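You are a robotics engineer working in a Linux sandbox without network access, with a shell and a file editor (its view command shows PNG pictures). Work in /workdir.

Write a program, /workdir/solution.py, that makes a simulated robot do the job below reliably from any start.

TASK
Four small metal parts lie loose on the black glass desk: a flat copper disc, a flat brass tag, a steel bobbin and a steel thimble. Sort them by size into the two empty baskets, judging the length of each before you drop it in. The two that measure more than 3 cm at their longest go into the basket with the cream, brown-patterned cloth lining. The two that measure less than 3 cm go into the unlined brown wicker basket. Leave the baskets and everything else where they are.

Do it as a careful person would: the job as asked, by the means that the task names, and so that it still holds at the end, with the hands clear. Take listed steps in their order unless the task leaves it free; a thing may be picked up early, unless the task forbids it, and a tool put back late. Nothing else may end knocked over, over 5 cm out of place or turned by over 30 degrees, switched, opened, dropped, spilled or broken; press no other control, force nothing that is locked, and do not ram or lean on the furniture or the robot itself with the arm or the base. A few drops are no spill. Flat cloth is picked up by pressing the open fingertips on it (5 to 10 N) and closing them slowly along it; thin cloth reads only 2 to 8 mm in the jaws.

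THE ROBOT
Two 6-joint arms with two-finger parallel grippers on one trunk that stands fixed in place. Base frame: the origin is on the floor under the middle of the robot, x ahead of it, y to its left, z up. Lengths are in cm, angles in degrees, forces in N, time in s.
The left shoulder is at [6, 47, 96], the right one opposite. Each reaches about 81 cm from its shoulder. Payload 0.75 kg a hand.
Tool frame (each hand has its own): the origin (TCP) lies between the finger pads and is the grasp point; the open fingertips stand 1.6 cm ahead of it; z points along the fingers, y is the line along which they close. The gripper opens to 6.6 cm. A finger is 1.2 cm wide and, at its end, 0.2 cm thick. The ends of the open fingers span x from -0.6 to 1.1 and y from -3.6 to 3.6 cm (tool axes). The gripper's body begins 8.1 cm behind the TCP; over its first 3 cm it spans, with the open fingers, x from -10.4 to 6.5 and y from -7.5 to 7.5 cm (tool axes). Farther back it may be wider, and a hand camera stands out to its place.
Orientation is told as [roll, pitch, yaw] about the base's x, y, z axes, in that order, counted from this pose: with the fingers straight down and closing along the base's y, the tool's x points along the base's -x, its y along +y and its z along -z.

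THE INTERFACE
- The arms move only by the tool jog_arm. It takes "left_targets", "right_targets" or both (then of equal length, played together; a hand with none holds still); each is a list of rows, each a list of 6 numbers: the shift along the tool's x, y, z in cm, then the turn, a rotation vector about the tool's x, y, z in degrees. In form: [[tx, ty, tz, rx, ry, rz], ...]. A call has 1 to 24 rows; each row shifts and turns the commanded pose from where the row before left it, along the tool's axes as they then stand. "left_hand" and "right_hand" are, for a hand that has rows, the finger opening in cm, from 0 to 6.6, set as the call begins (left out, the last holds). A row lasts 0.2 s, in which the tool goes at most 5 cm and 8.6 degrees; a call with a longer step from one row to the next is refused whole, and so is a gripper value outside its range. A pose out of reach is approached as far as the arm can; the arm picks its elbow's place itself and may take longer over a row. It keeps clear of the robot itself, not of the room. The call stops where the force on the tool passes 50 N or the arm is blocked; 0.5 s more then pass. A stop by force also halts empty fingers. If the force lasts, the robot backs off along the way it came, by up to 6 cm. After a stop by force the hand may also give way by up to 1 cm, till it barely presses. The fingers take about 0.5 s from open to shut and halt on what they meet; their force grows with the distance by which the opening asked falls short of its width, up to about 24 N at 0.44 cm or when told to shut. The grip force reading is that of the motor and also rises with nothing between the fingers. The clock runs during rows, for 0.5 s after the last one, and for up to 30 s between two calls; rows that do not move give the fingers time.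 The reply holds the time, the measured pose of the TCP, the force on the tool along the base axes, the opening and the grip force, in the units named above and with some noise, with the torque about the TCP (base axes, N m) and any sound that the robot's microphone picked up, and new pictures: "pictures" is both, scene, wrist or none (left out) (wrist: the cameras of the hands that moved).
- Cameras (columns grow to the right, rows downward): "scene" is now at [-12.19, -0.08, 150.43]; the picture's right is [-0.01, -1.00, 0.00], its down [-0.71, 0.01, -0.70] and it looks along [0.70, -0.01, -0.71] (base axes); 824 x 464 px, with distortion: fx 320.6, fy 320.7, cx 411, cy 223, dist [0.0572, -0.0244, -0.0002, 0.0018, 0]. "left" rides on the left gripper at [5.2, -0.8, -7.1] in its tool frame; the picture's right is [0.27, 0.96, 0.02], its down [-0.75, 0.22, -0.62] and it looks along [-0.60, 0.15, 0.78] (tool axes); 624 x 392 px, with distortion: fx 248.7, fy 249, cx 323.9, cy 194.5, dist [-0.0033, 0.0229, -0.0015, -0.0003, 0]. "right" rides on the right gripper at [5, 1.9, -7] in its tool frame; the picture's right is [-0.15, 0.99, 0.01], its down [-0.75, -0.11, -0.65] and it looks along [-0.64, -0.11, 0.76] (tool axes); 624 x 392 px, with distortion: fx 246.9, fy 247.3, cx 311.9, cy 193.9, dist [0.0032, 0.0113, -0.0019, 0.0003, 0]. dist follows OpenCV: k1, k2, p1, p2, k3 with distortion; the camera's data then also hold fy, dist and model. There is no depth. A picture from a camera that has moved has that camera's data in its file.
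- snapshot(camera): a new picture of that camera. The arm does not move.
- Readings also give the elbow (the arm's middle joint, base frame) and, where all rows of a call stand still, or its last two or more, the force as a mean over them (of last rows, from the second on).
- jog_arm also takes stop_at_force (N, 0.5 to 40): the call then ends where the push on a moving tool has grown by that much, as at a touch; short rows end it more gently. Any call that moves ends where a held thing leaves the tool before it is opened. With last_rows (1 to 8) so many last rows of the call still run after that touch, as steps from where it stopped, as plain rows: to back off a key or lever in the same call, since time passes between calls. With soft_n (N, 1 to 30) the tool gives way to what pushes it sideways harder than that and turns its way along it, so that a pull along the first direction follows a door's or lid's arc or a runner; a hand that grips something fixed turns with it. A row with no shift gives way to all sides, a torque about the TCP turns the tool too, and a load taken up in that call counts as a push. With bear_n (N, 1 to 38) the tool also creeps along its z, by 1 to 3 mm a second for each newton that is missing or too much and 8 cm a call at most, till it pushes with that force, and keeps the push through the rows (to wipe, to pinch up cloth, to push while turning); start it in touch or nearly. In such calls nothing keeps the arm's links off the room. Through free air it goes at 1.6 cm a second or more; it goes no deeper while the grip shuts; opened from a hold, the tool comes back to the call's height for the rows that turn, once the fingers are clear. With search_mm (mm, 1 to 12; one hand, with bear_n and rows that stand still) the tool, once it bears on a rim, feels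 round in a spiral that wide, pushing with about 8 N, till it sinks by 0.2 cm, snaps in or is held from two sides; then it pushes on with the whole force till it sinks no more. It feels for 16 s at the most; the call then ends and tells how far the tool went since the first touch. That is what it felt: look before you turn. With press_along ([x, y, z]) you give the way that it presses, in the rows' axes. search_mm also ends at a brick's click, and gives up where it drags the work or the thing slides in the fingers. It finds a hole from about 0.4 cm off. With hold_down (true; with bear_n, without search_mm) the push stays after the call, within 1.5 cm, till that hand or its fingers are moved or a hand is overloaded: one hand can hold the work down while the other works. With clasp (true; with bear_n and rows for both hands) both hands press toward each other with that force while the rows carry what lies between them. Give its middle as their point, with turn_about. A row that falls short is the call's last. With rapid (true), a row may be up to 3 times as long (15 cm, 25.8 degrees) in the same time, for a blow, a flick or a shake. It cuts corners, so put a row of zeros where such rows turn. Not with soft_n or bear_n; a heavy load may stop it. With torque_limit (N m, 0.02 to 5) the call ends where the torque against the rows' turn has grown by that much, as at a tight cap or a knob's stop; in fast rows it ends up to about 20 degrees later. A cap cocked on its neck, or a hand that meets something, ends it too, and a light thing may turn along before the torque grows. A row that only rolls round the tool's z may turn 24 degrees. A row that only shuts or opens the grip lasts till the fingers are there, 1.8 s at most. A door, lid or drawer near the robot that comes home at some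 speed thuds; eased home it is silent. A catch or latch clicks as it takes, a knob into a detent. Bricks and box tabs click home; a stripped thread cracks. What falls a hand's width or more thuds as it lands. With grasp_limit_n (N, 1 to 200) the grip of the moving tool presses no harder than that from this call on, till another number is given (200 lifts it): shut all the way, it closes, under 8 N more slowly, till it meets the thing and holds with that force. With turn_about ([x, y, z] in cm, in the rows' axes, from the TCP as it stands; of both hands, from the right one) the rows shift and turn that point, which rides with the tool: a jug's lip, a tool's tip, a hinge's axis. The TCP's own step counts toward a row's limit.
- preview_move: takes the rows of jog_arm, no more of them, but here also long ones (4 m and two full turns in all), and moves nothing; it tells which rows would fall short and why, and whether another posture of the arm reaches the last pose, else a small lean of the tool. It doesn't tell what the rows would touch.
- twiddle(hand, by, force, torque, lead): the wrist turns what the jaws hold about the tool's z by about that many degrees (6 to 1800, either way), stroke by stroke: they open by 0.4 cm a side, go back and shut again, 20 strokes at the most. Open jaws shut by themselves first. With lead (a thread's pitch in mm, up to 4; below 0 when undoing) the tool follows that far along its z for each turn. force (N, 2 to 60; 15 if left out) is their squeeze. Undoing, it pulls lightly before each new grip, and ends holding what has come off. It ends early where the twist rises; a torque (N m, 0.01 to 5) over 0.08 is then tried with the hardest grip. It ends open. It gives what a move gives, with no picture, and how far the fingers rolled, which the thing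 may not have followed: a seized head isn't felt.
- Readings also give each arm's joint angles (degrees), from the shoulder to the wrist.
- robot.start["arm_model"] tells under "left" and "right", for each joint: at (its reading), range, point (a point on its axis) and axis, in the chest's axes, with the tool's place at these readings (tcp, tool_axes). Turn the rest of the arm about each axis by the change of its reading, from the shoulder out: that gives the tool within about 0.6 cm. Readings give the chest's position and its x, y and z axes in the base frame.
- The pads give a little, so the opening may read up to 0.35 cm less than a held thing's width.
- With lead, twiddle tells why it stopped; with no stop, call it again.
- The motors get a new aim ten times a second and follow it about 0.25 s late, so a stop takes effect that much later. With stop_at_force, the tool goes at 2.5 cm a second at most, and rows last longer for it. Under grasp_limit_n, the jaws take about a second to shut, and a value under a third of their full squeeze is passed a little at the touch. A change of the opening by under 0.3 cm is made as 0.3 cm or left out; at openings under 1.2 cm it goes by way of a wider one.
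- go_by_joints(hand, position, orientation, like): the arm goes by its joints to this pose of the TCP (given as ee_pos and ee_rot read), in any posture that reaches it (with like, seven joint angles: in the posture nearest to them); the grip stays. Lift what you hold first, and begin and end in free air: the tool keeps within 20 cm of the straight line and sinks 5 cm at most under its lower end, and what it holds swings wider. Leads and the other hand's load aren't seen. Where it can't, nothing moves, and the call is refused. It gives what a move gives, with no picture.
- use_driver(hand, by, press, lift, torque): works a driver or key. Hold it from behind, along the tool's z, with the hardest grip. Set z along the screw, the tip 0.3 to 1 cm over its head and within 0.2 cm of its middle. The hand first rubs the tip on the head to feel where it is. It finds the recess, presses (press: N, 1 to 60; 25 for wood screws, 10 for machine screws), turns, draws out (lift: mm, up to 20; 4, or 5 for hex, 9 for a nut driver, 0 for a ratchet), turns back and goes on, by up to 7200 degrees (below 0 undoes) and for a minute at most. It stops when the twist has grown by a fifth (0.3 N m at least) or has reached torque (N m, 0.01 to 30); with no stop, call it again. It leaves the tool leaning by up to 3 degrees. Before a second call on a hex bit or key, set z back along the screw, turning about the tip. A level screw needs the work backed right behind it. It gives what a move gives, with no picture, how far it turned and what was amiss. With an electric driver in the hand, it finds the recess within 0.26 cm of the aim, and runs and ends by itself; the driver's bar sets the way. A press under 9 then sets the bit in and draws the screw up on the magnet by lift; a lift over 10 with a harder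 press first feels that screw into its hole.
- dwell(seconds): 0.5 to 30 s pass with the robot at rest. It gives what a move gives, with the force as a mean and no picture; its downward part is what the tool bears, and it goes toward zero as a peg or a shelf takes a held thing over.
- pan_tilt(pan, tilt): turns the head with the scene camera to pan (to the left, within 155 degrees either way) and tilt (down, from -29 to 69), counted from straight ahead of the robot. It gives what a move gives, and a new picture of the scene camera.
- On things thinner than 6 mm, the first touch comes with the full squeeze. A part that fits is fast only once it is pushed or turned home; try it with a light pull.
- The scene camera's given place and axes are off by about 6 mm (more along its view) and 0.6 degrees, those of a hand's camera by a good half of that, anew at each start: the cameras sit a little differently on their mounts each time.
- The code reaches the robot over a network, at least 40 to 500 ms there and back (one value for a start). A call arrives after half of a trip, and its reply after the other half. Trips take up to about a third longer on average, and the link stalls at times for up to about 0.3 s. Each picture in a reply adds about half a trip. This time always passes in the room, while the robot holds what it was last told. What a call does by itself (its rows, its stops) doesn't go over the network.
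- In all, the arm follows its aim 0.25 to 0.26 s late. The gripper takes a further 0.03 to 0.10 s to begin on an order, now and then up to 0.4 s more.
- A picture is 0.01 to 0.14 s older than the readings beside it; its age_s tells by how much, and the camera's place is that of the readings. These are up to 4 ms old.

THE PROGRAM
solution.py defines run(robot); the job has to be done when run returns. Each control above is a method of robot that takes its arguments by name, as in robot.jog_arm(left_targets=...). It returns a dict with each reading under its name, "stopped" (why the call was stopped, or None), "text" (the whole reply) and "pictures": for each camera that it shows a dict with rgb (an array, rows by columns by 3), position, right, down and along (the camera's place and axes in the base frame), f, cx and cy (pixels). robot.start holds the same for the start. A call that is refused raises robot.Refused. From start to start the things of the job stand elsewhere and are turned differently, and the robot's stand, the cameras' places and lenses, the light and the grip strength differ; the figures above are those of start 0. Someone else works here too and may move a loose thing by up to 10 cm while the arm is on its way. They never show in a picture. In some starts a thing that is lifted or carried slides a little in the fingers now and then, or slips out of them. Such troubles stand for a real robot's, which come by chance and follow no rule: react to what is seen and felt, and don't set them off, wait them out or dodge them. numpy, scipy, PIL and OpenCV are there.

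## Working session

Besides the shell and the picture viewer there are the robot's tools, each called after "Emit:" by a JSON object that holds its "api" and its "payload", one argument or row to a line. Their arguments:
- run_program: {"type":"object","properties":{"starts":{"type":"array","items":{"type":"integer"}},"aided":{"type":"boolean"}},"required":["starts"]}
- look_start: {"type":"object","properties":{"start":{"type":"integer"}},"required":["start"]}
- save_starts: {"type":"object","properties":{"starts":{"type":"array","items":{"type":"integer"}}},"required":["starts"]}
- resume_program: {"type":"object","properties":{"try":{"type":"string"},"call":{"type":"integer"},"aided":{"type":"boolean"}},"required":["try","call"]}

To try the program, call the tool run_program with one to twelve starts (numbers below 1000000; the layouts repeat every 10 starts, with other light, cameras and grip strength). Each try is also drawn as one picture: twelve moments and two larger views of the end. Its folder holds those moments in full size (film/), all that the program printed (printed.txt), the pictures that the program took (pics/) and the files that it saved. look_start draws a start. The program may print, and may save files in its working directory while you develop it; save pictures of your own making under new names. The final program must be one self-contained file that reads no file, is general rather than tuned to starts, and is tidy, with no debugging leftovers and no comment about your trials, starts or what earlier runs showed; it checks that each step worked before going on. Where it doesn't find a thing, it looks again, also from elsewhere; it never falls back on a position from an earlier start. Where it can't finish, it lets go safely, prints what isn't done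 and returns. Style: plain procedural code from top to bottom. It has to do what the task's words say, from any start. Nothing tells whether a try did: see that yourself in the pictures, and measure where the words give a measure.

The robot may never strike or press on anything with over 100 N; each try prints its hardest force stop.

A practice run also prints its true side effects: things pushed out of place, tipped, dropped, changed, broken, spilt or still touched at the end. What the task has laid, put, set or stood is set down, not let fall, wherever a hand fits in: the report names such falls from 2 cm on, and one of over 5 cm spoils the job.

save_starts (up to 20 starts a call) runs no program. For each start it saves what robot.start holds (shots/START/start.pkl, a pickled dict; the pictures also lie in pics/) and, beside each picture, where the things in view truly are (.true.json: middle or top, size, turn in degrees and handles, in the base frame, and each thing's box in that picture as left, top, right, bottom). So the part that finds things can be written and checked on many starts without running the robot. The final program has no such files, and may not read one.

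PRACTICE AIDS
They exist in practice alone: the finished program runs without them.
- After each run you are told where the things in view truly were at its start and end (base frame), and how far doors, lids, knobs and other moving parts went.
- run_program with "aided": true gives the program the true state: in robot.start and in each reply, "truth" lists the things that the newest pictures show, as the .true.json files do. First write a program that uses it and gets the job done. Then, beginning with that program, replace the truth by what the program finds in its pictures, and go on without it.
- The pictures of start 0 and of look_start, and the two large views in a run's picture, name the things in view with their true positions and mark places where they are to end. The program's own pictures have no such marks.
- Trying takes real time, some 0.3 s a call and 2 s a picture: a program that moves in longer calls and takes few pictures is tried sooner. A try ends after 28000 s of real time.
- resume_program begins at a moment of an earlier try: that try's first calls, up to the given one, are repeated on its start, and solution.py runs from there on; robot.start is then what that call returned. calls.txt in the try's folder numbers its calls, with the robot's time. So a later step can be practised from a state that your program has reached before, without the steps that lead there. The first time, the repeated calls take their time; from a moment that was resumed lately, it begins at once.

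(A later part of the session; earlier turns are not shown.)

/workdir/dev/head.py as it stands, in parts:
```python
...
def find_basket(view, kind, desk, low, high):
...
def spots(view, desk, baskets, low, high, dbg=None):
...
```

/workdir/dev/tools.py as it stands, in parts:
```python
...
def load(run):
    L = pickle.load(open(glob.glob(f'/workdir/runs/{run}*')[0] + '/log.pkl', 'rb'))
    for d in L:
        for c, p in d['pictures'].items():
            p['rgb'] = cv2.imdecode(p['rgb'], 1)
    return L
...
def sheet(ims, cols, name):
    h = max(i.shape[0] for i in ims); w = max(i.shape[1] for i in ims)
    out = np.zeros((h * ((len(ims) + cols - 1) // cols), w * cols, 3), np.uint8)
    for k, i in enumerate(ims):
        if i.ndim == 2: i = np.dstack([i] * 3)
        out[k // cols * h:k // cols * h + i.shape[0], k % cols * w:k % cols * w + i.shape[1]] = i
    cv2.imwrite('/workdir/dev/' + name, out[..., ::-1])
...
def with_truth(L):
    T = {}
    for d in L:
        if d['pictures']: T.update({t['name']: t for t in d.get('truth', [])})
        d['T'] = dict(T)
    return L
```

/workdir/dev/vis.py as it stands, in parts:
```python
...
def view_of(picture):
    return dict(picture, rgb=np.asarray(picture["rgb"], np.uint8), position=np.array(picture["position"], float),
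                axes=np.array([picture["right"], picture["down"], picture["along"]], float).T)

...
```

```bash
cd /workdir && cat dev/head.py && cat dev/plan.py && cat dev/tools.py && cat dev/e5.py
```

```text
BASKETS = {"lined": dict(half=np.array([10.6, 9.1]), height=8.6, corner=4.3, rim=1.5),
           "wicker": dict(half=np.array([12.1, 9.6]), height=11.6, corner=4.0, rim=1.3)}

def turn2(angle):
    return np.array([[np.cos(angle), np.sin(angle)], [-np.sin(angle), np.cos(angle)]])

def rim_line(kind, yaw, size, count):
    shape = BASKETS[kind]
    angles = (np.arange(count) + 0.5) * 2 * np.pi / count
    around = np.c_[np.cos(angles), np.sin(angles)]
    around = around / np.abs(around).max(1, keepdims=True) * shape["half"]
    core = np.clip(around, shape["corner"] - shape["half"], shape["half"] - shape["corner"])
    normals = unit(around - core)
    return size * (core + normals * (shape["corner"] - shape["rim"] / 2)) @ turn2(yaw), normals @ turn2(yaw)

def material(kind, rgb):
    red, green, blue = np.moveaxis(rgb, -1, 0)
    if kind == "lined":
        return (red > 90) & (red > green - 15) & (green > blue - 15) & (blue > 0.22 * red)
    return (red > 1.25 * green) & (red > 1.8 * blue) & (blue < 60)

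def rim_likeness(inner, top, outer, facing):
    inner, outer = np.sqrt(top) - np.sqrt(inner), np.sqrt(top) - np.sqrt(outer)
    far = 0.7 * np.tanh(inner.mean(-1)) + 0.3 * np.tanh(np.abs(outer).mean(-1))
    near = 0.7 * np.tanh(outer.mean(-1)) + 0.3 * np.tanh(inner.mean(-1))
    return far + (near - far) * np.clip(0.5 + 2 * facing, 0, 1)

def rim_score(view, kind, desk, x):
    points, normals = rim_line(kind, x[2], x[3], 120)
    points = np.c_[x[:2] + points, np.full(120, desk + BASKETS[kind]["height"] * x[3] - 0.3)]
    uv = project(view, points + np.c_[normals, np.zeros(120)] * np.array([-1.3, 0, 1.3])[:, None, None])
    facing = (unit(view["position"][:2] - points[:, :2]) * normals).sum(-1)
    return rim_likeness(*sample(view["rgb"], uv).astype(np.float32), facing).mean()

def find_basket(view, kind, desk, low, high):
    grid = plan_grid(low, high, desk + BASKETS[kind]["height"], 2)
    plan = sample(cv2.GaussianBlur(view["rgb"].astype(np.float32), (0, 0), 0.7), project(view, grid))
    share = cv2.blur(material(kind, plan).astype(np.float32), (27, 27))
    plausible = np.minimum(share / 0.8, 1)
    pixels = plan_grid((0, 0), plan.shape[1::-1], 0, 1)[..., :2]
    toward = unit(view["position"][:2] - grid[..., :2] + 1e-6)
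    normals = [turn2(a)[0] for a in np.arange(16) * np.pi / 8]
    likeness = [np.pad(rim_likeness(sample(plan, pixels - 3 * n), plan, sample(plan, pixels + 3 * n), toward @ n), 40).astype(np.float32) for n in normals]
    rows, columns = plausible.shape
    guesses = []
    for size in (0.92, 0.96, 1.0, 1.04, 1.08):
        for yaw in np.radians(np.arange(0, 180, 4)):
            points, normals = rim_line(kind, yaw, size, 60)
            facing = np.round(np.arctan2(normals[:, 1], normals[:, 0]) * 8 / np.pi).astype(int) % 16
            votes = plausible * sum(likeness[k][j:j + rows, i:i + columns] for k, (i, j) in zip(facing, np.round(2 * points + 40).astype(int)))
            guesses.append((votes.max(), *grid.reshape(-1, 3)[votes.argmax(), :2], yaw, size))
    x, quality = max((polish(lambda x: rim_score(view, kind, desk, x), np.array(g[1:]), [0.3, 0.3, 0.03, 0.02]) for g in sorted(guesses)[-4:]), key=lambda f: f[1])
    return dict(kind=kind, xy=x[:2], yaw=x[2], size=x[3], quality=quality, inside=100*sample(share, (x[None, :2] - low) * 2),
                second=max([g[0] / 60 for g in guesses if np.linalg.norm(g[1:3] - x[:2]) > 3 or abs(np.sin(g[3] - x[2])) > .3] + [0]), first=max(guesses)[0] / 60)

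def rim_distance(basket, xy):
    shape = BASKETS[basket["kind"]]
    q = np.abs((xy - basket["xy"]) @ turn2(basket["yaw"]).T) - (shape["half"] - shape["corner"]) * basket["size"]
    u, v = q[..., 0], q[..., 1]
    return np.hypot(np.maximum(u, 0), np.maximum(v, 0)) + np.minimum(np.maximum(u, v), 0) - shape["corner"] * basket["size"]

def spots(view, desk, baskets, low, high, dbg=None):
    scale = 4
    grid = plan_grid(low, high, desk, scale)
    plan = sample(view["rgb"].astype(np.float32), project(view, grid))
    free = np.ones(grid.shape[:2], bool)
    for b in baskets:
        for share in np.linspace(0, 1, 5):
            lifted = grid + (view["position"] - grid) * share * BASKETS[b["kind"]]["height"] * b["size"] / (view["position"][2] - desk)
            free &= rim_distance(b, lifted[..., :2]) > 0.3 - 2.0 * (1 - share)
    image = np.log(cv2.GaussianBlur(plan, (0, 0), 0.4 * scale) + 15)
    pixels = plan_grid((0, 0), plan.shape[1::-1], 0, 1)[..., :2]
    ring = np.array([sample(image, pixels + 3.4 * scale * turn2(a)[0]) for a in np.arange(16) * np.pi / 8])
    contrast = np.linalg.norm(image - ring, axis=-1)
    smooth = np.exp(image) - 15
    ground = cv2.medianBlur(smooth.round().astype(np.uint8), 8 * scale + 1).astype(np.float32)
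    glass = np.ptp(ground, axis=-1) < 28 + 0.2 * ground.max(-1)
    score = np.minimum(np.partition(contrast, 1, axis=0)[1], np.linalg.norm(image - np.log(ground + 15), axis=-1)) * free * np.where(glass, 1, 0.3)
    score = cv2.GaussianBlur(score, (0, 0), 0.4 * scale)
    peaks = (score == cv2.dilate(score, disc(5 * scale))) & (score > 0.25)
    out = []
    for j, i in zip(*np.nonzero(peaks)):
        around = ring[:, j, i]
        calm = np.median(np.linalg.norm(around - np.roll(around, 1, 0), axis=1))
        ground = np.exp(np.median(around, 0)) - 15
        out.append(dict(xy=grid[j, i, :2], score=score[j, i], calm=calm, ground=ground, colour=np.exp(image[j, i]) - 15))
    if dbg is not None: dbg += [plan, free]
    return out
SHOULDER = {"left": np.array([6.0, 47.0, 96.0]), "right": np.array([6.0, -47.0, 96.0])}
UP = np.array([0.0, 0.0, 1.0])
WRIST_BACK = 20.0
REACH = 59.0
TIP = np.array([0.2, 0.0, 1.6])

def hand_points(opening):
    w = opening / 2
    pts = []
    for z, x0, x1, y in ((1.6, -0.4, 0.9, w + 0.3), (0.3, -0.7, 1.1, w + 0.7), (-1, -0.9, 1.2, w + 1.1), (-2.3, -1.2, 1.3, w + 1.5), (-3.6, -1.5, 1.6, w + 1.8),
                         (-5, -1.8, 2.6, w + 2.3), (-6.5, -2.2, 2.7, w + 2.8)):
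        pts += [(x, s * y, z) for x in (x0, x1) for s in (-1, 0, 1)]
    for x0, x1, y, z0, z1 in ((-3.2, 2.2, 7.5, -10.8, -8.1), (3.5, 6.6, 2.8, -10, -7.2), (-10.8, -3, 2.7, -14.5, -10.4), (-3.6, 3.2, 3, -23, -11)):
        grid = [np.linspace(a, b, int(np.ceil((b - a) / 1.9)) + 1) for a, b in ((x0, x1), (-y, y), (z0, z1))]
        pts += [(a, b, c) for a in grid[0] for b in grid[1] for c in grid[2] if (a in (x0, x1)) + (abs(b) == y) + (c in (z0, z1)) * 1 >= 2]
    return np.array(pts)

def rim_distance(b, xy):
    c, s = np.cos(b['yaw']), np.sin(b['yaw'])
    d = xy - b['centre']
    u = np.abs(d[..., 0] * c + d[..., 1] * s) - b['half'][0] + b['corner']
    v = np.abs(d[..., 1] * c - d[..., 0] * s) - b['half'][1] + b['corner']
    return np.hypot(np.maximum(u, 0), np.maximum(v, 0)) + np.minimum(np.maximum(u, v), 0) - b['corner']

def wall_gap(b, P, desk):
    d = rim_distance(b, P[..., :2])
    over = P[..., 2] - desk - b['height']
    side = np.maximum(d, -d - 1.3 + 0.17 * np.minimum(over, 0))
    return np.hypot(np.maximum(side, 0), np.maximum(over, 0)) + np.minimum(np.maximum(side, over), 0)

def wrist_angles(h, p, R):
    w = p - WRIST_BACK * R[..., 2] - SHOULDER[h]
    d = np.linalg.norm(w, axis=-1)
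    az = np.arctan2(w[..., 1], w[..., 0])
    el = np.arcsin(w[..., 2] / d) - np.arccos(np.clip((d * d + 30.0 ** 2 - 30.6 ** 2) / (2 * d * 30.0), -1, 1))
    fore = np.stack([np.cos(az) * np.cos(el), np.sin(az) * np.cos(el), np.sin(el)], -1)
    side = np.stack([-np.sin(az), np.cos(az), 0 * az], -1)
    hinge = np.cross(fore, R[..., 2])
    bend = np.arctan2(np.linalg.norm(hinge, axis=-1), (fore * R[..., 2]).sum(-1))
    twist = np.arctan2((np.cross(side, hinge) * fore).sum(-1), (side * hinge).sum(-1))
    roll = np.arctan2((np.cross(hinge, R[..., 1]) * R[..., 2]).sum(-1), (hinge * R[..., 1]).sum(-1))
    return d, np.degrees(twist), np.degrees(bend), np.degrees(roll)

def orientations(h, xy, leans, sides, rolls):
    az = np.degrees(np.arctan2(*(xy[:2] - SHOULDER[h][:2])[::-1]))
    g = np.array([(s, l, r) for l in leans for s in (sides if l else [0]) for r in rolls], float)
    R = Rot.from_euler("ZYZ", np.c_[az + g[:, 0], -g[:, 1], g[:, 2]], degrees=True).as_matrix() @ DOWN
    return R, g
def basket_from_truth(t):
    return dict(centre=np.array(t['centre'][:2]), yaw=np.radians(t['yaw']), half=np.array(t['size'][:2]) / 2, height=t['size'][2], corner=3.0)
import pickle, cv2, numpy as np, glob, json
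from scipy.spatial.transform import Rotation as Rot
def load(run):
    L = pickle.load(open(glob.glob(f'/workdir/runs/{run}*')[0] + '/log.pkl', 'rb'))
    for d in L:
        for c, p in d['pictures'].items():
            p['rgb'] = cv2.imdecode(p['rgb'], 1)
    return L
def K(p): return np.array([[p['f'], 0, p['cx']], [0, p['fy'], p['cy']], [0, 0, 1.]])
def proj(p, X):
    A = np.array([p['right'], p['down'], p['along']]); c = (np.atleast_2d(X) - p['position']) @ A.T
    return cv2.projectPoints(c.astype(float), np.zeros(3), np.zeros(3), K(p), np.array(p['dist'], float))[0][:, 0]
def sheet(ims, cols, name):
    h = max(i.shape[0] for i in ims); w = max(i.shape[1] for i in ims)
    out = np.zeros((h * ((len(ims) + cols - 1) // cols), w * cols, 3), np.uint8)
    for k, i in enumerate(ims):
        if i.ndim == 2: i = np.dstack([i] * 3)
        out[k // cols * h:k // cols * h + i.shape[0], k % cols * w:k % cols * w + i.shape[1]] = i
    cv2.imwrite('/workdir/dev/' + name, out[..., ::-1])
def rect(p, c, z, half, S):
    g = np.arange(-half, half, 1 / S) + .5 / S
    X = np.stack(np.broadcast_arrays(c[0] - g[:, None], c[1] - g[None], z), -1)
    u = proj(p, X.reshape(-1, 3)).reshape(len(g), len(g), 2).astype(np.float32)
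    return cv2.remap(p['rgb'], u, None, cv2.INTER_CUBIC)
def with_truth(L):
    T = {}
    for d in L:
        if d['pictures']: T.update({t['name']: t for t in d.get('truth', [])})
        d['T'] = dict(T)
    return L
def run(robot):
    s = robot.start; log('start', s)
    T = {t['name']: t for t in s['truth']}
    for h in SHOULDER: AIM[h] = pose_of(s, h)
    for h in SHOULDER: park(robot, h)
    r = robot.snapshot(camera='scene'); log('scene', r)
    T.update({t['name']: t for t in r['truth']})
    c = np.mean([T[n]['centre'] for n in ('lined basket', 'wicker basket')], 0)
    r = robot.pan_tilt(pan=float(np.degrees(np.arctan2(c[1], c[0] + 12))), tilt=45); log('scene', r)
    r = robot.pan_tilt(pan=float(np.degrees(np.arctan2(c[1], c[0] + 12))), tilt=30); log('scene', r)
    save()
```

```bash
cd /workdir && cat dev/t5.py; echo ------; cat dev/t4.py; echo -----; cat dev/t3.py; echo ----; cat dev/e4.py; echo ---; cat dev/t2.py
```

```text
from tools import *
for f in ('mot','vis','head'): exec(open(f+'.py').read())
np.set_printoptions(linewidth=200,suppress=True,precision=1)
ims=[]
for s in range(20,30):
  L=with_truth(load('005_start%d'%s)); d=L[4]; T=d['T']; v=view_of(d['pictures']['scene']); desk=T['thimble']['foot_top_z'][0]
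  B=[]; t0=time.time(); o=''
  for k in BASKETS:
    b=find_basket(v,k,desk,np.array([25,-95]),[100,95]); t=T[k+' basket']; B.append(b)
    o+='%s %s yaw %.0f s %.3f q %.2f %.2f/%.2f %s  '%(k,b['xy']-t['centre'][:2],(np.degrees(b['yaw'])-t['yaw']+(k=='lined')*90)%180-90,b['size']/(max(t['size'])/2/BASKETS[k]['half'][0]),b['quality'],b['first'],b['second'],b['inside'].astype(int))
  print(s,o,'%.1fs'%(time.time()-t0))
  m=(B[0]['xy']+B[1]['xy'])/2; low=np.array([20,m[1]-50]); dbg=[]
  S=spots(v,desk,B,low,[90,m[1]+50],dbg); im=dbg[0].astype(np.uint8).copy(); im[~dbg[1]]//=2
  tr=[];fa=[]
  for c in sorted(S,key=lambda c:-c['score']):
    e,n=min((np.linalg.norm(c['xy']-T[n]['centre'][:2]-(B[0]['xy']-T['lined basket']['centre'][:2])),n) for n in ('thimble','steel bobbin','copper disc','brass fob'))
    cv2.circle(im,tuple(((c['xy']-low)*4).astype(int)),int(3+c['score']*6),(0,255,0) if e<2.5 else (0,255,255),1)
    if e<2.5: tr.append('%s %.2f %.2f %s'%(n[:2],c['score'],c['calm'],c['ground'].astype(int)))
  print('    ',' | '.join(tr)); ims.append(im.transpose(1,0,2)[::-1,::-1])
sheet(ims,4,'a.png')
------
from tools import *
from scipy.optimize import least_squares
O=pickle.load(open('obs.pkl','rb'))
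def jac(o):
    m=o['model']; dq=np.radians(np.array(o['q'])-m['at']); P=np.array(m['point'])+[0,0,96]; A=np.array(m['axis'],float)
    for i in range(7):
        R=Rot.from_rotvec(A[i]*dq[i]).as_matrix(); P[i+1:]=(P[i+1:]-P[i])@R.T+P[i]; A[i+1:]=A[i+1:]@R.T
    k=[0,1,3,4,5,6]
    return A[k].T,np.cross(A[k],o['p']-P[k]).T
for o in O: o['J']=jac(o)
def res(o,w,t,m):
    R=Rot.from_rotvec(w).as_matrix()@o['R']; c=o['p']+t+R@Rot.from_rotvec(m).apply(o['c']); d=R@Rot.from_rotvec(m).apply(o['ray'])
    return (c+d*(o['X'][2]-c[2])/d[2]-o['X'])[:2]
r=np.radians; Z=np.zeros(3)
M={'none':(lambda o,x:res(o,Z,Z,Z),[1]),
 'world':(lambda o,x:res(o,r(x[:3]),Z,r(x[3:6])),[3]*3+[.4]*3),
 'tool':(lambda o,x:res(o,Z,Z,r(x[:3])),[3]*3),
 'both':(lambda o,x:res(o,r(x[:3]),Z,r(x[3:6])),[3]*6),
 'both+t':(lambda o,x:res(o,r(x[:3]),x[6:],r(x[3:6])),[3]*6+[.4,.4,.15]),
 'joint':(lambda o,x:res(o,o['J'][0]@r(x[:6]),o['J'][1]@r(x[:6]),r(x[6:])),[1,1,1,3,3,3]+[.4]*3),
 'jointrot':(lambda o,x:res(o,o['J'][0]@r(x[:6]),Z,r(x[6:])),[2]*6+[.4]*3)}
np.set_printoptions(linewidth=200,suppress=True,precision=1)
for s in range(20,30):
  for h in ('left','right'):
    Q=[o for o in O if o['s']==s and o['h']==h]
    if len(Q)<8: continue
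    out=[];xs={}
    for n,(f,sg) in M.items():
        x=least_squares(lambda x:np.r_[np.concatenate([f(o,x) for o in Q])/.1,x/sg],np.zeros(len(sg)),loss='soft_l1').x
        e=np.linalg.norm([f(o,x) for o in Q],axis=1); out.append('%s %.2f/%.2f'%(n,np.median(e),e.max())); xs[n]=x
    print(s,h,len(Q),' '.join(out)); print('      ',xs['both+t'],xs['joint'])
-----
from tools import *
exec(open('mot.py').read()); exec(open('vis.py').read())
OBS=[]
for s in range(20,30):
  L=with_truth(load('005_start%d'%s))
  for h in ('left','right'):
    V=[d for d in L if d['tag']=='view' and d['hand']==h]
    if not V: continue
    c,A,sh,q=calibrate_mount(h,[L[0]]); c,A,sh2,q2=calibrate_mount(h,V[:6])
    out=[]
    for d in V:
      p,R=pose_of(d,h); v=view_of(d['pictures'][h]); v.update(position=p+R@c,axes=R@A)
      for n,t in d['T'].items():
        if n not in ('thimble','steel bobbin','copper disc','brass fob'): continue
        z=t['foot_top_z'][1] if n!='thimble' else t['foot_top_z'][0]+.3
        X=np.r_[t['centre'][:2],z]
        ang=np.degrees(np.arccos(unit(v['position']-X)[2]))
        if ang>(10 if n=='thimble' else 25 if 'bobbin' in n else 55): continue
        F=[f for f in outlines(v,X,z,7) if np.linalg.norm(f['xy']-X[:2])<2.8 and abs(f['length']/t['size'][0]-1)<.2]
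        if n==d['part'] and d['k']<2: out.append('%s %s'%(n[:2],'%.2f/%.2f e%.2f'%(F[0]['length'],F[0]['width'],F[0]['edge']) if F else 'MISS'))
        if len(F)==1: OBS.append(dict(s=s,h=h,n=n,X=X,ray=R.T@unit(np.r_[F[0]['xy'],z]-v['position']),c=c,p=p,R=R,q=d[h+'_joint angles'],model=L[0]['arm_model'][h],t=d['time_s'],F=d[h+'_force']))
    print(s,h,(sh-sh2).round(2),'%.2f'%q,' | '.join(out))
pickle.dump(OBS,open('obs.pkl','wb')); print(len(OBS))
----
def run(robot):
    s = robot.start; log('start', s)
    T = {t['name']: t for t in s['truth']}
    rng = np.random.default_rng(int(s['pictures']['left']['f'] * 10))
    for h in SHOULDER: AIM[h] = pose_of(s, h)
    for h in SHOULDER: park(robot, h)
    r = robot.snapshot(camera='scene'); log('scene', r)
    T.update({t['name']: t for t in r['truth']})
    c = np.mean([T[n]['centre'] for n in ('lined basket', 'wicker basket')], 0)
    r = robot.pan_tilt(pan=float(np.degrees(np.arctan2(c[1], c[0] + 12))), tilt=45); log('scene', r)
    desk = T['lined basket']['foot_top_z'][0]
    for h in SHOULDER:
        p, R = pose_of(s, h); cam = R.T @ (s['pictures'][h]['position'] - p)
        used = False
        for n in ('copper disc', 'brass fob', 'steel bobbin', 'thimble'):
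            c = np.array(T[n]['centre']); d = (c - SHOULDER[h]) * [1, 1, 0]; dist = np.linalg.norm(d); d = d / dist
            if dist > (74 if h == 'left' else 64): continue
            used = True
            lean = max(np.radians(23), np.arcsin(np.clip((dist - 55) / 21.6, 0, 1)))
            if dist < 35: lean = np.radians(12)
            for k, (le, roll, ht, side) in enumerate([(lean, -160, 16.5, 0), (lean, -160, 16.5 if n == 'thimble' else 10, 4 if n == 'thimble' else 0),
                    (np.arcsin(np.clip((dist - 58) / 21.6, 0, 1)), rng.uniform(-120, 60), 16.5, 0)]):
                c = np.array(T[n]['centre'])
                if ht < 14 and min(np.linalg.norm(c[:2] - T[b]['centre'][:2]) for b in ('lined basket', 'wicker basket')) < 21: ht = 14
                z = d * np.sin(le) - UP * np.cos(le)
                p = np.r_[c[:2], desk + ht + 1.5]
                R = frame(h, within_reach(h, p, z), z, np.radians(roll))
                if k < 2: p[:2] -= (R @ cam)[:2]
                else: p -= d * ht * np.tan(le)
                r = move(robot, h, p + np.cross(UP, d) * side, R, 'view', pictures='wrist')
                LOG[-1]['part'] = n; LOG[-1]['k'] = k
                T.update({t['name']: t for t in r['truth']})
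        if used: park(robot, h)
    save()
---
from tools import *
from mot import pose_of, unit
from scipy.optimize import minimize
from scipy.ndimage import map_coordinates
def project(p, c):
    x, y = c[..., 0] / c[..., 2], c[..., 1] / c[..., 2]
    k1, k2, p1, p2, k3 = p['dist']; r = x * x + y * y; g = 1 + r * (k1 + r * (k2 + r * k3))
    return np.stack([p['cx'] + p['f'] * (x * g + 2 * p1 * x * y + p2 * (r + 2 * x * x)), p['cy'] + p['fy'] * (y * g + p1 * (r + 2 * y * y) + 2 * p2 * x * y)], -1)
def tensor(rgb, s):
    im = cv2.GaussianBlur(np.sqrt(rgb.astype(np.float32) + 4), (0, 0), s)
    gx, gy = cv2.Sobel(im, -1, 1, 0) * s / 8, cv2.Sobel(im, -1, 0, 1) * s / 8
    a, b, m = (gx * gx - gy * gy).sum(-1), 2 * (gx * gy).sum(-1), (gx * gx + gy * gy).sum(-1)
    n = cv2.dilate(m, np.ones((int(4*s+1),)*2, np.uint8)) + 0.1 ** 2
    return np.dstack([a / n, b / n])
def sample(im, uv):
    return np.stack([map_coordinates(im[..., k], [uv[..., 1], uv[..., 0]], order=1) for k in range(2)], -1)
def edges(m):
    xa, xb, y0, ix, iy, ox, oy, yo = m
    t = np.linspace(0.08, .92, 10)[:, None]; P = []; D = []
    for s in (-1, 1):
        for a, b in (((xa, y0, 1.6), (xb, y0, 1.6)), ((xb, y0, 1.6), (ix, iy, -3)), ((xa, yo, 1.6), (ox, oy, -2))):
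            a, b = np.array(a) * [1, s, 1], np.array(b) * [1, s, 1]
            P.append(a + t * (b - a)); D.append(unit(b - a) + 0 * t)
    return np.vstack(P), np.vstack(D)
def score(v, m, sh, k):
    P, D = edges(m); sh = np.asarray(sh)[..., None, :]
    u = project(v['p'], (P - v['c'] - sh) @ v['A']); d = unit(project(v['p'], (P + D * .01 - v['c']) @ v['A']) - project(v['p'], (P - v['c']) @ v['A']))
    t = sample(v['t'][k], u)
    return (t[..., 0] * (d[:, 1] ** 2 - d[:, 0] ** 2) - t[..., 1] * 2 * d[:, 0] * d[:, 1]).mean(-1)
V = []
S = [pickle.load(open(f'../shots/{s}/start.pkl', 'rb')) for s in range(20)] + [load('005_start%d' % s)[0] for s in range(20, 30)]
for d in S:
    for h in ('left', 'right'):
        p = d['pictures'][h]; q, R = pose_of(d, h)
        V.append(dict(p=p, c=R.T @ (p['position'] - q), A=R.T @ np.array([p['right'], p['down'], p['along']]).T, t=[tensor(p['rgb'], 2.5), tensor(p['rgb'], 1.2)]))
m = np.array([.77, -.1, 3.3, -1.25, 3.62, 1.4, 4.6, 3.45])
g = np.arange(-1, 1.01, .125); G = np.stack(np.meshgrid(g, g, g), -1).reshape(-1, 3)
for it in range(7):
    k = 0 if it < 3 else 1
    for v in V:
        s0 = G[(score(v, m, G, 0) - .05*(G**2).sum(1)).argmax()]
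        r = minimize(lambda x: -score(v, m, x, k), s0, method='Nelder-Mead', options=dict(initial_simplex=s0 + np.r_[np.zeros((1, 3)), np.eye(3) * .08], xatol=.005, fatol=1e-3))
        v['s'], v['q'] = r.x, -r.fun
    sh = np.array([v['s'] for v in V]); mu = sh.mean(0)
    print(it, mu.round(3), sh.std(0).round(2), np.percentile([v['q'] for v in V], [0, 10, 50, 90]).round(2), m.round(2))
    m = minimize(lambda x: -sum(score(v, x, v['s'] - mu * [1, 0, 1] * .5, k) for v in V), m, method='Nelder-Mead', options=dict(initial_simplex=m + np.r_[np.zeros((1, 8)), np.eye(8) * .1], xatol=.005, fatol=1e-2)).x
ims = []
for v in V[::5]:
    im = v['p']['rgb'].copy()
    for u in project(v['p'], (edges(m)[0] - v['c'] - v['s']) @ v['A']): cv2.circle(im, tuple(np.round(u).astype(int)), 1, (0, 255, 0), -1)
    ims.append(im[70:300, 110:520])
sheet(ims, 4, 'a.png')
```

```bash
cd /workdir/dev && cat > v1.py <<'E'
from tools import *
ims=[]
for s in list(range(30,40))+[6,46]:
    L=load(f'006_start{s}')
    ims.append(cv2.resize(L[4]['pictures']['scene']['rgb'][40:400,130:700],None,fx=1,fy=1))
sheet(ims,3,'a.png')
E
python v1.py
```

```text
(no output)
```

View /workdir/dev/a.png

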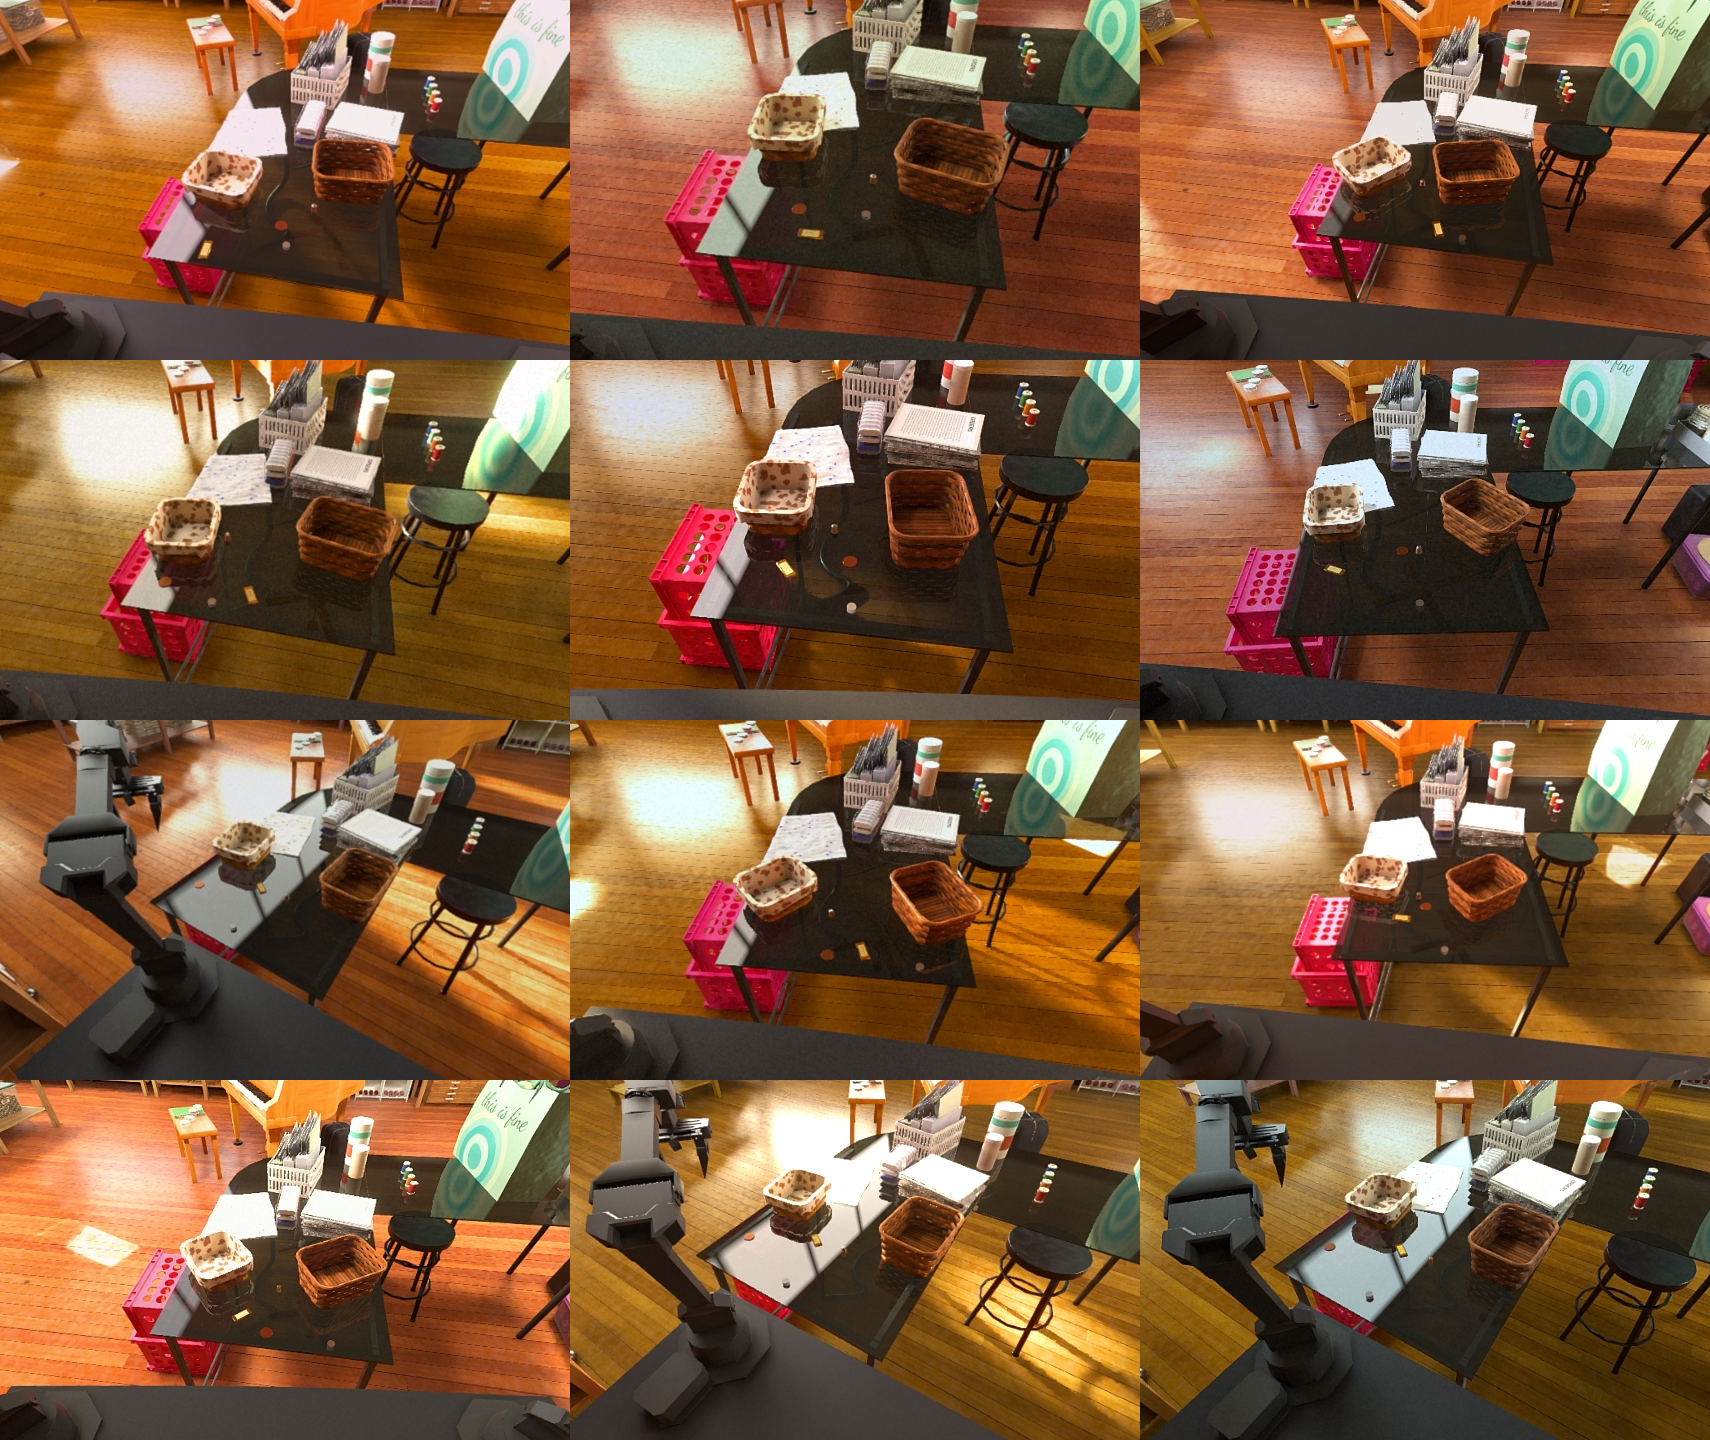

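```bash
cd /workdir/dev && cat > t6.py <<'E'
from tools import *
for f in ('mot','vis','head'): exec(open(f+'.py').read())
np.set_printoptions(linewidth=200,suppress=True,precision=1)
for s in list(range(30,40))+[6,46]:
 L=with_truth(load('006_start%d'%s))
 for i in (3,4):
  d=L[i]; T=L[4]['T']; v=view_of(d['pictures']['scene']); desk=T['thimble']['foot_top_z'][0]
  B=[]; t0=time.time(); o=''
  for k in BASKETS:
    b=find_basket(v,k,desk,np.array([25,-95]),[100,95]); t=T[k+' basket']; B.append(b)
    o+='%s %s yaw %.0f s %.3f q %.2f %.2f/%.2f %s  '%(k,b['xy']-t['centre'][:2],(np.degrees(b['yaw'])-t['yaw']+(k=='lined')*90)%180-90,b['size']/(max(t['size'])/2/BASKETS[k]['half'][0]),b['quality'],b['first'],b['second'],b['inside'].astype(int))
  print(s,o,'%.1fs'%(time.time()-t0))
  if i==3: continue
  m=(B[0]['xy']+B[1]['xy'])/2; low=np.array([20,m[1]-50]); dbg=[]
  S=spots(v,desk,B,low,[m[0]+12,m[1]+50],dbg)
  tr=[]
  for r,c in enumerate(sorted(S,key=lambda c:-c['score'])):
    e,n=min((np.linalg.norm(c['xy']-T[n]['centre'][:2]-(B[0]['xy']-T['lined basket']['centre'][:2])),n) for n in ('thimble','steel bobbin','copper disc','brass fob'))
    if e<2.5: tr.append('#%d %s %.2f'%(r,n[:2],c['score']))
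  print('    ',len(S),' | '.join(tr))
E
python t6.py; python - <<'E'
import json,glob
for s in range(20):
    T={}
    for f in glob.glob(f'/workdir/shots/{s}/pics/*.true.json'):
        j=json.load(open(f)); j=j if isinstance(j,list) else j.get('things',j)
        T.update({t['name']:t for t in j})
    print(s,' '.join('%s(%.0f,%.0f,%.0f)'%(n[:2],*T[n]['centre'][:2],T[n]['yaw']) for n in ('thimble','steel bobbin','copper disc','brass fob','lined basket','wicker basket') if n in T), [T[n]['size'] for n in ('thimble','steel bobbin') if n in T])
E
```

```text
30 lined [-1.3 -0. ] yaw 2 s 1.012 q 0.88 0.88/0.70 [95]  wicker [-1.   0.4] yaw 1 s 1.017 q 0.98 0.92/0.71 [99]   0.8s
30 lined [-0.9 -0.1] yaw 2 s 1.018 q 0.88 0.89/0.67 [98]  wicker [-0.6  0.2] yaw 0 s 1.018 q 0.97 0.92/0.72 [99]   0.8s
     14 #0 st 1.45 | #1 br 0.67 | #2 co 0.51 | #5 th 0.38
31 lined [-0.5  0.3] yaw 3 s 1.012 q 0.91 0.85/0.70 [95]  wicker [-0.2  0.6] yaw -1 s 1.003 q 0.96 0.94/0.57 [100]   0.8s
31 lined [-0.6  0.2] yaw 3 s 1.011 q 0.91 0.86/0.71 [95]  wicker [-0.2  0.5] yaw -1 s 1.004 q 0.97 0.96/0.59 [100]   0.8s
     18 #0 br 1.46 | #1 th 1.40 | #2 st 1.19 | #3 co 0.78
32 lined [0.1 0.8] yaw -1 s 1.016 q 0.86 0.82/0.72 [99]  wicker [-0.2  1.2] yaw 1 s 1.013 q 0.95 0.91/0.74 [100]   0.8s
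32 lined [0.5 0.8] yaw -2 s 1.015 q 0.86 0.81/0.72 [99]  wicker [0.  1.1] yaw 1 s 1.016 q 0.93 0.92/0.73 [100]   0.8s
     13 #0 br 2.00 | #1 th 1.20 | #2 st 0.88 | #3 co 0.60
33 lined [ 0.7 -0.7] yaw 1 s 1.041 q 0.89 0.88/0.68 [87]  wicker [ 0.6 -0.2] yaw 1 s 1.006 q 0.96 0.91/0.59 [100]   0.8s
33 lined [ 0.8 -0.9] yaw -2 s 1.037 q 0.90 0.90/0.70 [86]  wicker [ 0.7 -0.4] yaw 2 s 1.009 q 0.97 0.91/0.60 [100]   0.8s
     12 #0 br 1.28 | #1 st 1.15 | #2 co 0.69 | #3 th 0.65
34 lined [1.2 0.6] yaw 5 s 1.040 q 0.93 0.89/0.76 [91]  wicker [0.8 0.4] yaw -1 s 1.031 q 0.99 0.98/0.65 [100]   0.8s
34 lined [1.2 0.6] yaw 6 s 1.043 q 0.93 0.89/0.76 [90]  wicker [0.9 0.4] yaw -1 s 1.032 q 0.99 0.97/0.64 [100]   0.8s
     26 #0 br 1.79 | #1 st 1.57 | #2 th 1.15 | #3 co 0.71
35 lined [-0.9 -0.1] yaw 3 s 0.991 q 0.88 0.88/0.60 [97]  wicker [-0.9  0.6] yaw 1 s 1.003 q 0.94 0.91/0.62 [96]   0.8s
35 lined [-0.8 -0. ] yaw 1 s 1.001 q 0.90 0.90/0.60 [95]  wicker [-0.7  0.6] yaw 0 s 1.007 q 0.95 0.90/0.62 [97]   0.8s
     21 #0 br 1.85 | #1 th 1.24 | #2 st 1.19 | #4 co 0.66
36 lined [1.6 1.6] yaw 2 s 1.062 q 0.88 0.84/0.68 [90]  wicker [0.9 0.6] yaw 1 s 1.032 q 0.84 0.75/0.64 [100]   0.8s
36 lined [1.8 1.8] yaw 2 s 1.059 q 0.87 0.84/0.65 [95]  wicker [1.2 0.6] yaw 1 s 1.041 q 0.86 0.74/0.61 [100]   0.8s
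     32 #0 st 0.90 | #3 br 0.42 | #14 co 0.33 | #24 th 0.29
37 lined [-0.7  1.1] yaw 0 s 1.034 q 0.92 0.90/0.72 [89]  wicker [-1.3  0.9] yaw -1 s 1.015 q 0.97 0.97/0.63 [99]   0.7s
37 lined [-1.   0.8] yaw -1 s 1.030 q 0.90 0.88/0.74 [94]  wicker [-1.6  0.8] yaw -2 s 1.012 q 0.97 0.92/0.62 [99]   0.7s
     12 #0 th 1.71 | #1 br 1.65 | #2 st 1.31 | #3 co 0.88
38 lined [0.5 0.8] yaw 1 s 1.013 q 0.91 0.88/0.67 [99]  wicker [0.2 1.2] yaw 2 s 1.026 q 0.92 0.86/0.61 [100]   0.8s
38 lined [0.6 0.7] yaw 1 s 1.017 q 0.92 0.87/0.67 [99]  wicker [0.5 1.1] yaw 2 s 1.022 q 0.93 0.85/0.61 [100]   0.9s
     9 #0 br 1.40 | #1 st 1.37 | #2 co 0.76 | #3 th 0.72
39 lined [0.1 0.8] yaw 0 s 1.041 q 0.78 0.75/0.66 [100]  wicker [0.3 1.2] yaw -0 s 1.010 q 0.94 0.83/0.58 [99]   0.7s
39 lined [0.3 0.8] yaw 0 s 1.039 q 0.78 0.75/0.67 [100]  wicker [0.5 1.2] yaw -0 s 1.015 q 0.94 0.83/0.60 [100]   0.7s
     15 #0 br 1.97 | #1 st 0.94 | #2 co 0.75 | #3 th 0.64
6 lined [0.3 2.1] yaw -1 s 1.019 q 0.89 0.87/0.71 [100]  wicker [0.5 1.6] yaw 1 s 1.019 q 0.95 0.90/0.63 [100]   0.8s
6 lined [0.4 2. ] yaw -0 s 1.020 q 0.90 0.88/0.73 [100]  wicker [0.6 1.6] yaw 1 s 1.021 q 0.96 0.91/0.68 [100]   0.8s
     22 #0 st 1.13 | #2 br 0.60 | #5 co 0.37 | #19 th 0.27
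46 lined [-1.  -0.3] yaw 1 s 0.999 q 0.94 0.90/0.74 [95]  wicker [-0.5  0.5] yaw -0 s 0.999 q 0.98 0.91/0.66 [99]   0.8s
46 lined [-1.5 -0.5] yaw 1 s 0.994 q 0.93 0.88/0.69 [95]  wicker [-1.   0.5] yaw -0 s 0.994 q 0.97 0.93/0.71 [99]   0.8s
     27 #0 st 1.31 | #1 br 0.57 | #2 br 0.55 | #3 co 0.53 | #9 th 0.41
0 th(54,-1,122) st(39,6,23) co(46,8,-78) br(36,28,-2) li(60,28,-103) wi(66,-12,179) [[2.1, 2.1, 2.3], [2.1, 2.1, 1.2]]
1 th(62,4,-70) st(49,5,-12) co(50,22,42) br(43,17,88) li(77,29,-178) wi(62,-15,-19) [[2.1, 2.1, 2.2], [2.1, 2.1, 1.2]]
2 th(64,6,-172) st(41,-7,-139) co(47,25,84) br(44,-0,-166) li(66,24,-45) wi(64,-10,10) [[2.0, 2.0, 2.1], [2.1, 2.1, 1.2]]
3 th(66,19,118) st(41,18,-54) co(47,33,114) br(45,9,22) li(64,30,2) wi(63,-16,-21) [[2.0, 2.0, 2.3], [2.1, 2.1, 1.2]]
4 th(63,6,86) st(38,1,180) co(52,1,138) br(50,17,36) li(71,21,179) wi(62,-18,90) [[2.1, 2.1, 2.2], [2.1, 2.1, 1.2]]
5 th(62,4,76) st(42,2,-166) co(62,9,-10) br(52,27,72) li(73,31,-168) wi(74,-15,-44) [[2.0, 2.0, 2.3], [2.1, 2.1, 1.2]]
6 th(51,41,145) st(31,49,-162) co(41,73,-40) br(52,52,-129) li(66,68,-178) wi(64,20,-97) [[1.9, 1.9, 2.1], [2.1, 2.1, 1.2]]
7 th(56,14,-99) st(39,-12,-1) co(40,13,51) br(43,4,22) li(61,32,137) wi(59,-15,-62) [[1.8, 1.8, 2.0], [2.1, 2.1, 1.2]]
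8 th(66,12,104) st(44,2,-17) co(62,9,-122) br(56,17,-91) li(69,28,-96) wi(67,-10,39) [[2.0, 2.0, 2.1], [2.1, 2.1, 1.2]]
9 th(53,0,122) st(32,-14,-100) co(36,4,-63) br(42,12,-54) li(62,22,-146) wi(56,-19,26) [[1.8, 1.8, 2.3], [2.1, 2.1, 1.2]]
10 th(54,-1,122) st(39,6,23) co(46,8,-78) br(36,28,-2) li(60,28,-103) wi(66,-12,179) [[2.1, 2.1, 2.3], [2.1, 2.1, 1.2]]
11 th(62,4,-70) st(49,5,-12) co(50,22,42) br(43,17,88) li(77,29,-178) wi(62,-15,-19) [[2.1, 2.1, 2.2], [2.1, 2.1, 1.2]]
12 th(64,6,-172) st(41,-7,-139) co(47,25,84) br(44,-0,-166) li(66,24,-45) wi(64,-10,10) [[2.0, 2.0, 2.1], [2.1, 2.1, 1.2]]
13 th(66,19,118) st(41,18,-54) co(47,33,114) br(45,9,22) li(64,30,2) wi(63,-16,-21) [[2.0, 2.0, 2.3], [2.1, 2.1, 1.2]]
14 th(63,6,86) st(38,1,180) co(52,1,138) br(50,17,36) li(71,21,179) wi(62,-18,90) [[2.1, 2.1, 2.2], [2.1, 2.1, 1.2]]
15 th(62,4,76) st(42,2,-166) co(62,9,-10) br(52,27,72) li(73,31,-168) wi(74,-15,-44) [[2.0, 2.0, 2.3], [2.1, 2.1, 1.2]]
16 th(51,41,145) st(31,49,-162) co(41,73,-40) br(52,52,-129) li(66,68,-178) wi(64,20,-97) [[1.9, 1.9, 2.1], [2.1, 2.1, 1.2]]
17 th(56,14,-99) st(39,-12,-1) co(40,13,51) br(43,4,23) li(61,32,137) wi(59,-15,-62) [[1.8, 1.8, 2.0], [2.1, 2.1, 1.2]]
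18 th(66,12,104) st(44,2,-17) co(62,9,-122) br(56,17,-91) li(69,28,-96) wi(67,-10,39) [[2.0, 2.0, 2.1], [2.1, 2.1, 1.2]]
19 th(53,0,122) st(32,-14,-100) co(36,4,-63) br(42,12,-54) li(62,22,-146) wi(56,-19,26) [[1.8, 1.8, 2.3], [2.1, 2.1, 1.2]]
```

```bash
cd /workdir/dev && cat > v2.py <<'E'
from tools import *
ims=[]
for s in (22,23,26):
    L=[d for d in load(f'005_start{s}') if d['tag']=='view']
    for d in [x for x in L if x['part']=='thimble'][:3:2]+[x for x in L if x['part']=='copper disc'][:1]+[x for x in L if x['part']=='steel bobbin'][1:2]:
        ims.append(d['pictures'][d['hand']]['rgb'])
sheet(ims,3,'a.png')
E
python v2.py
```

```text
(no output)
```

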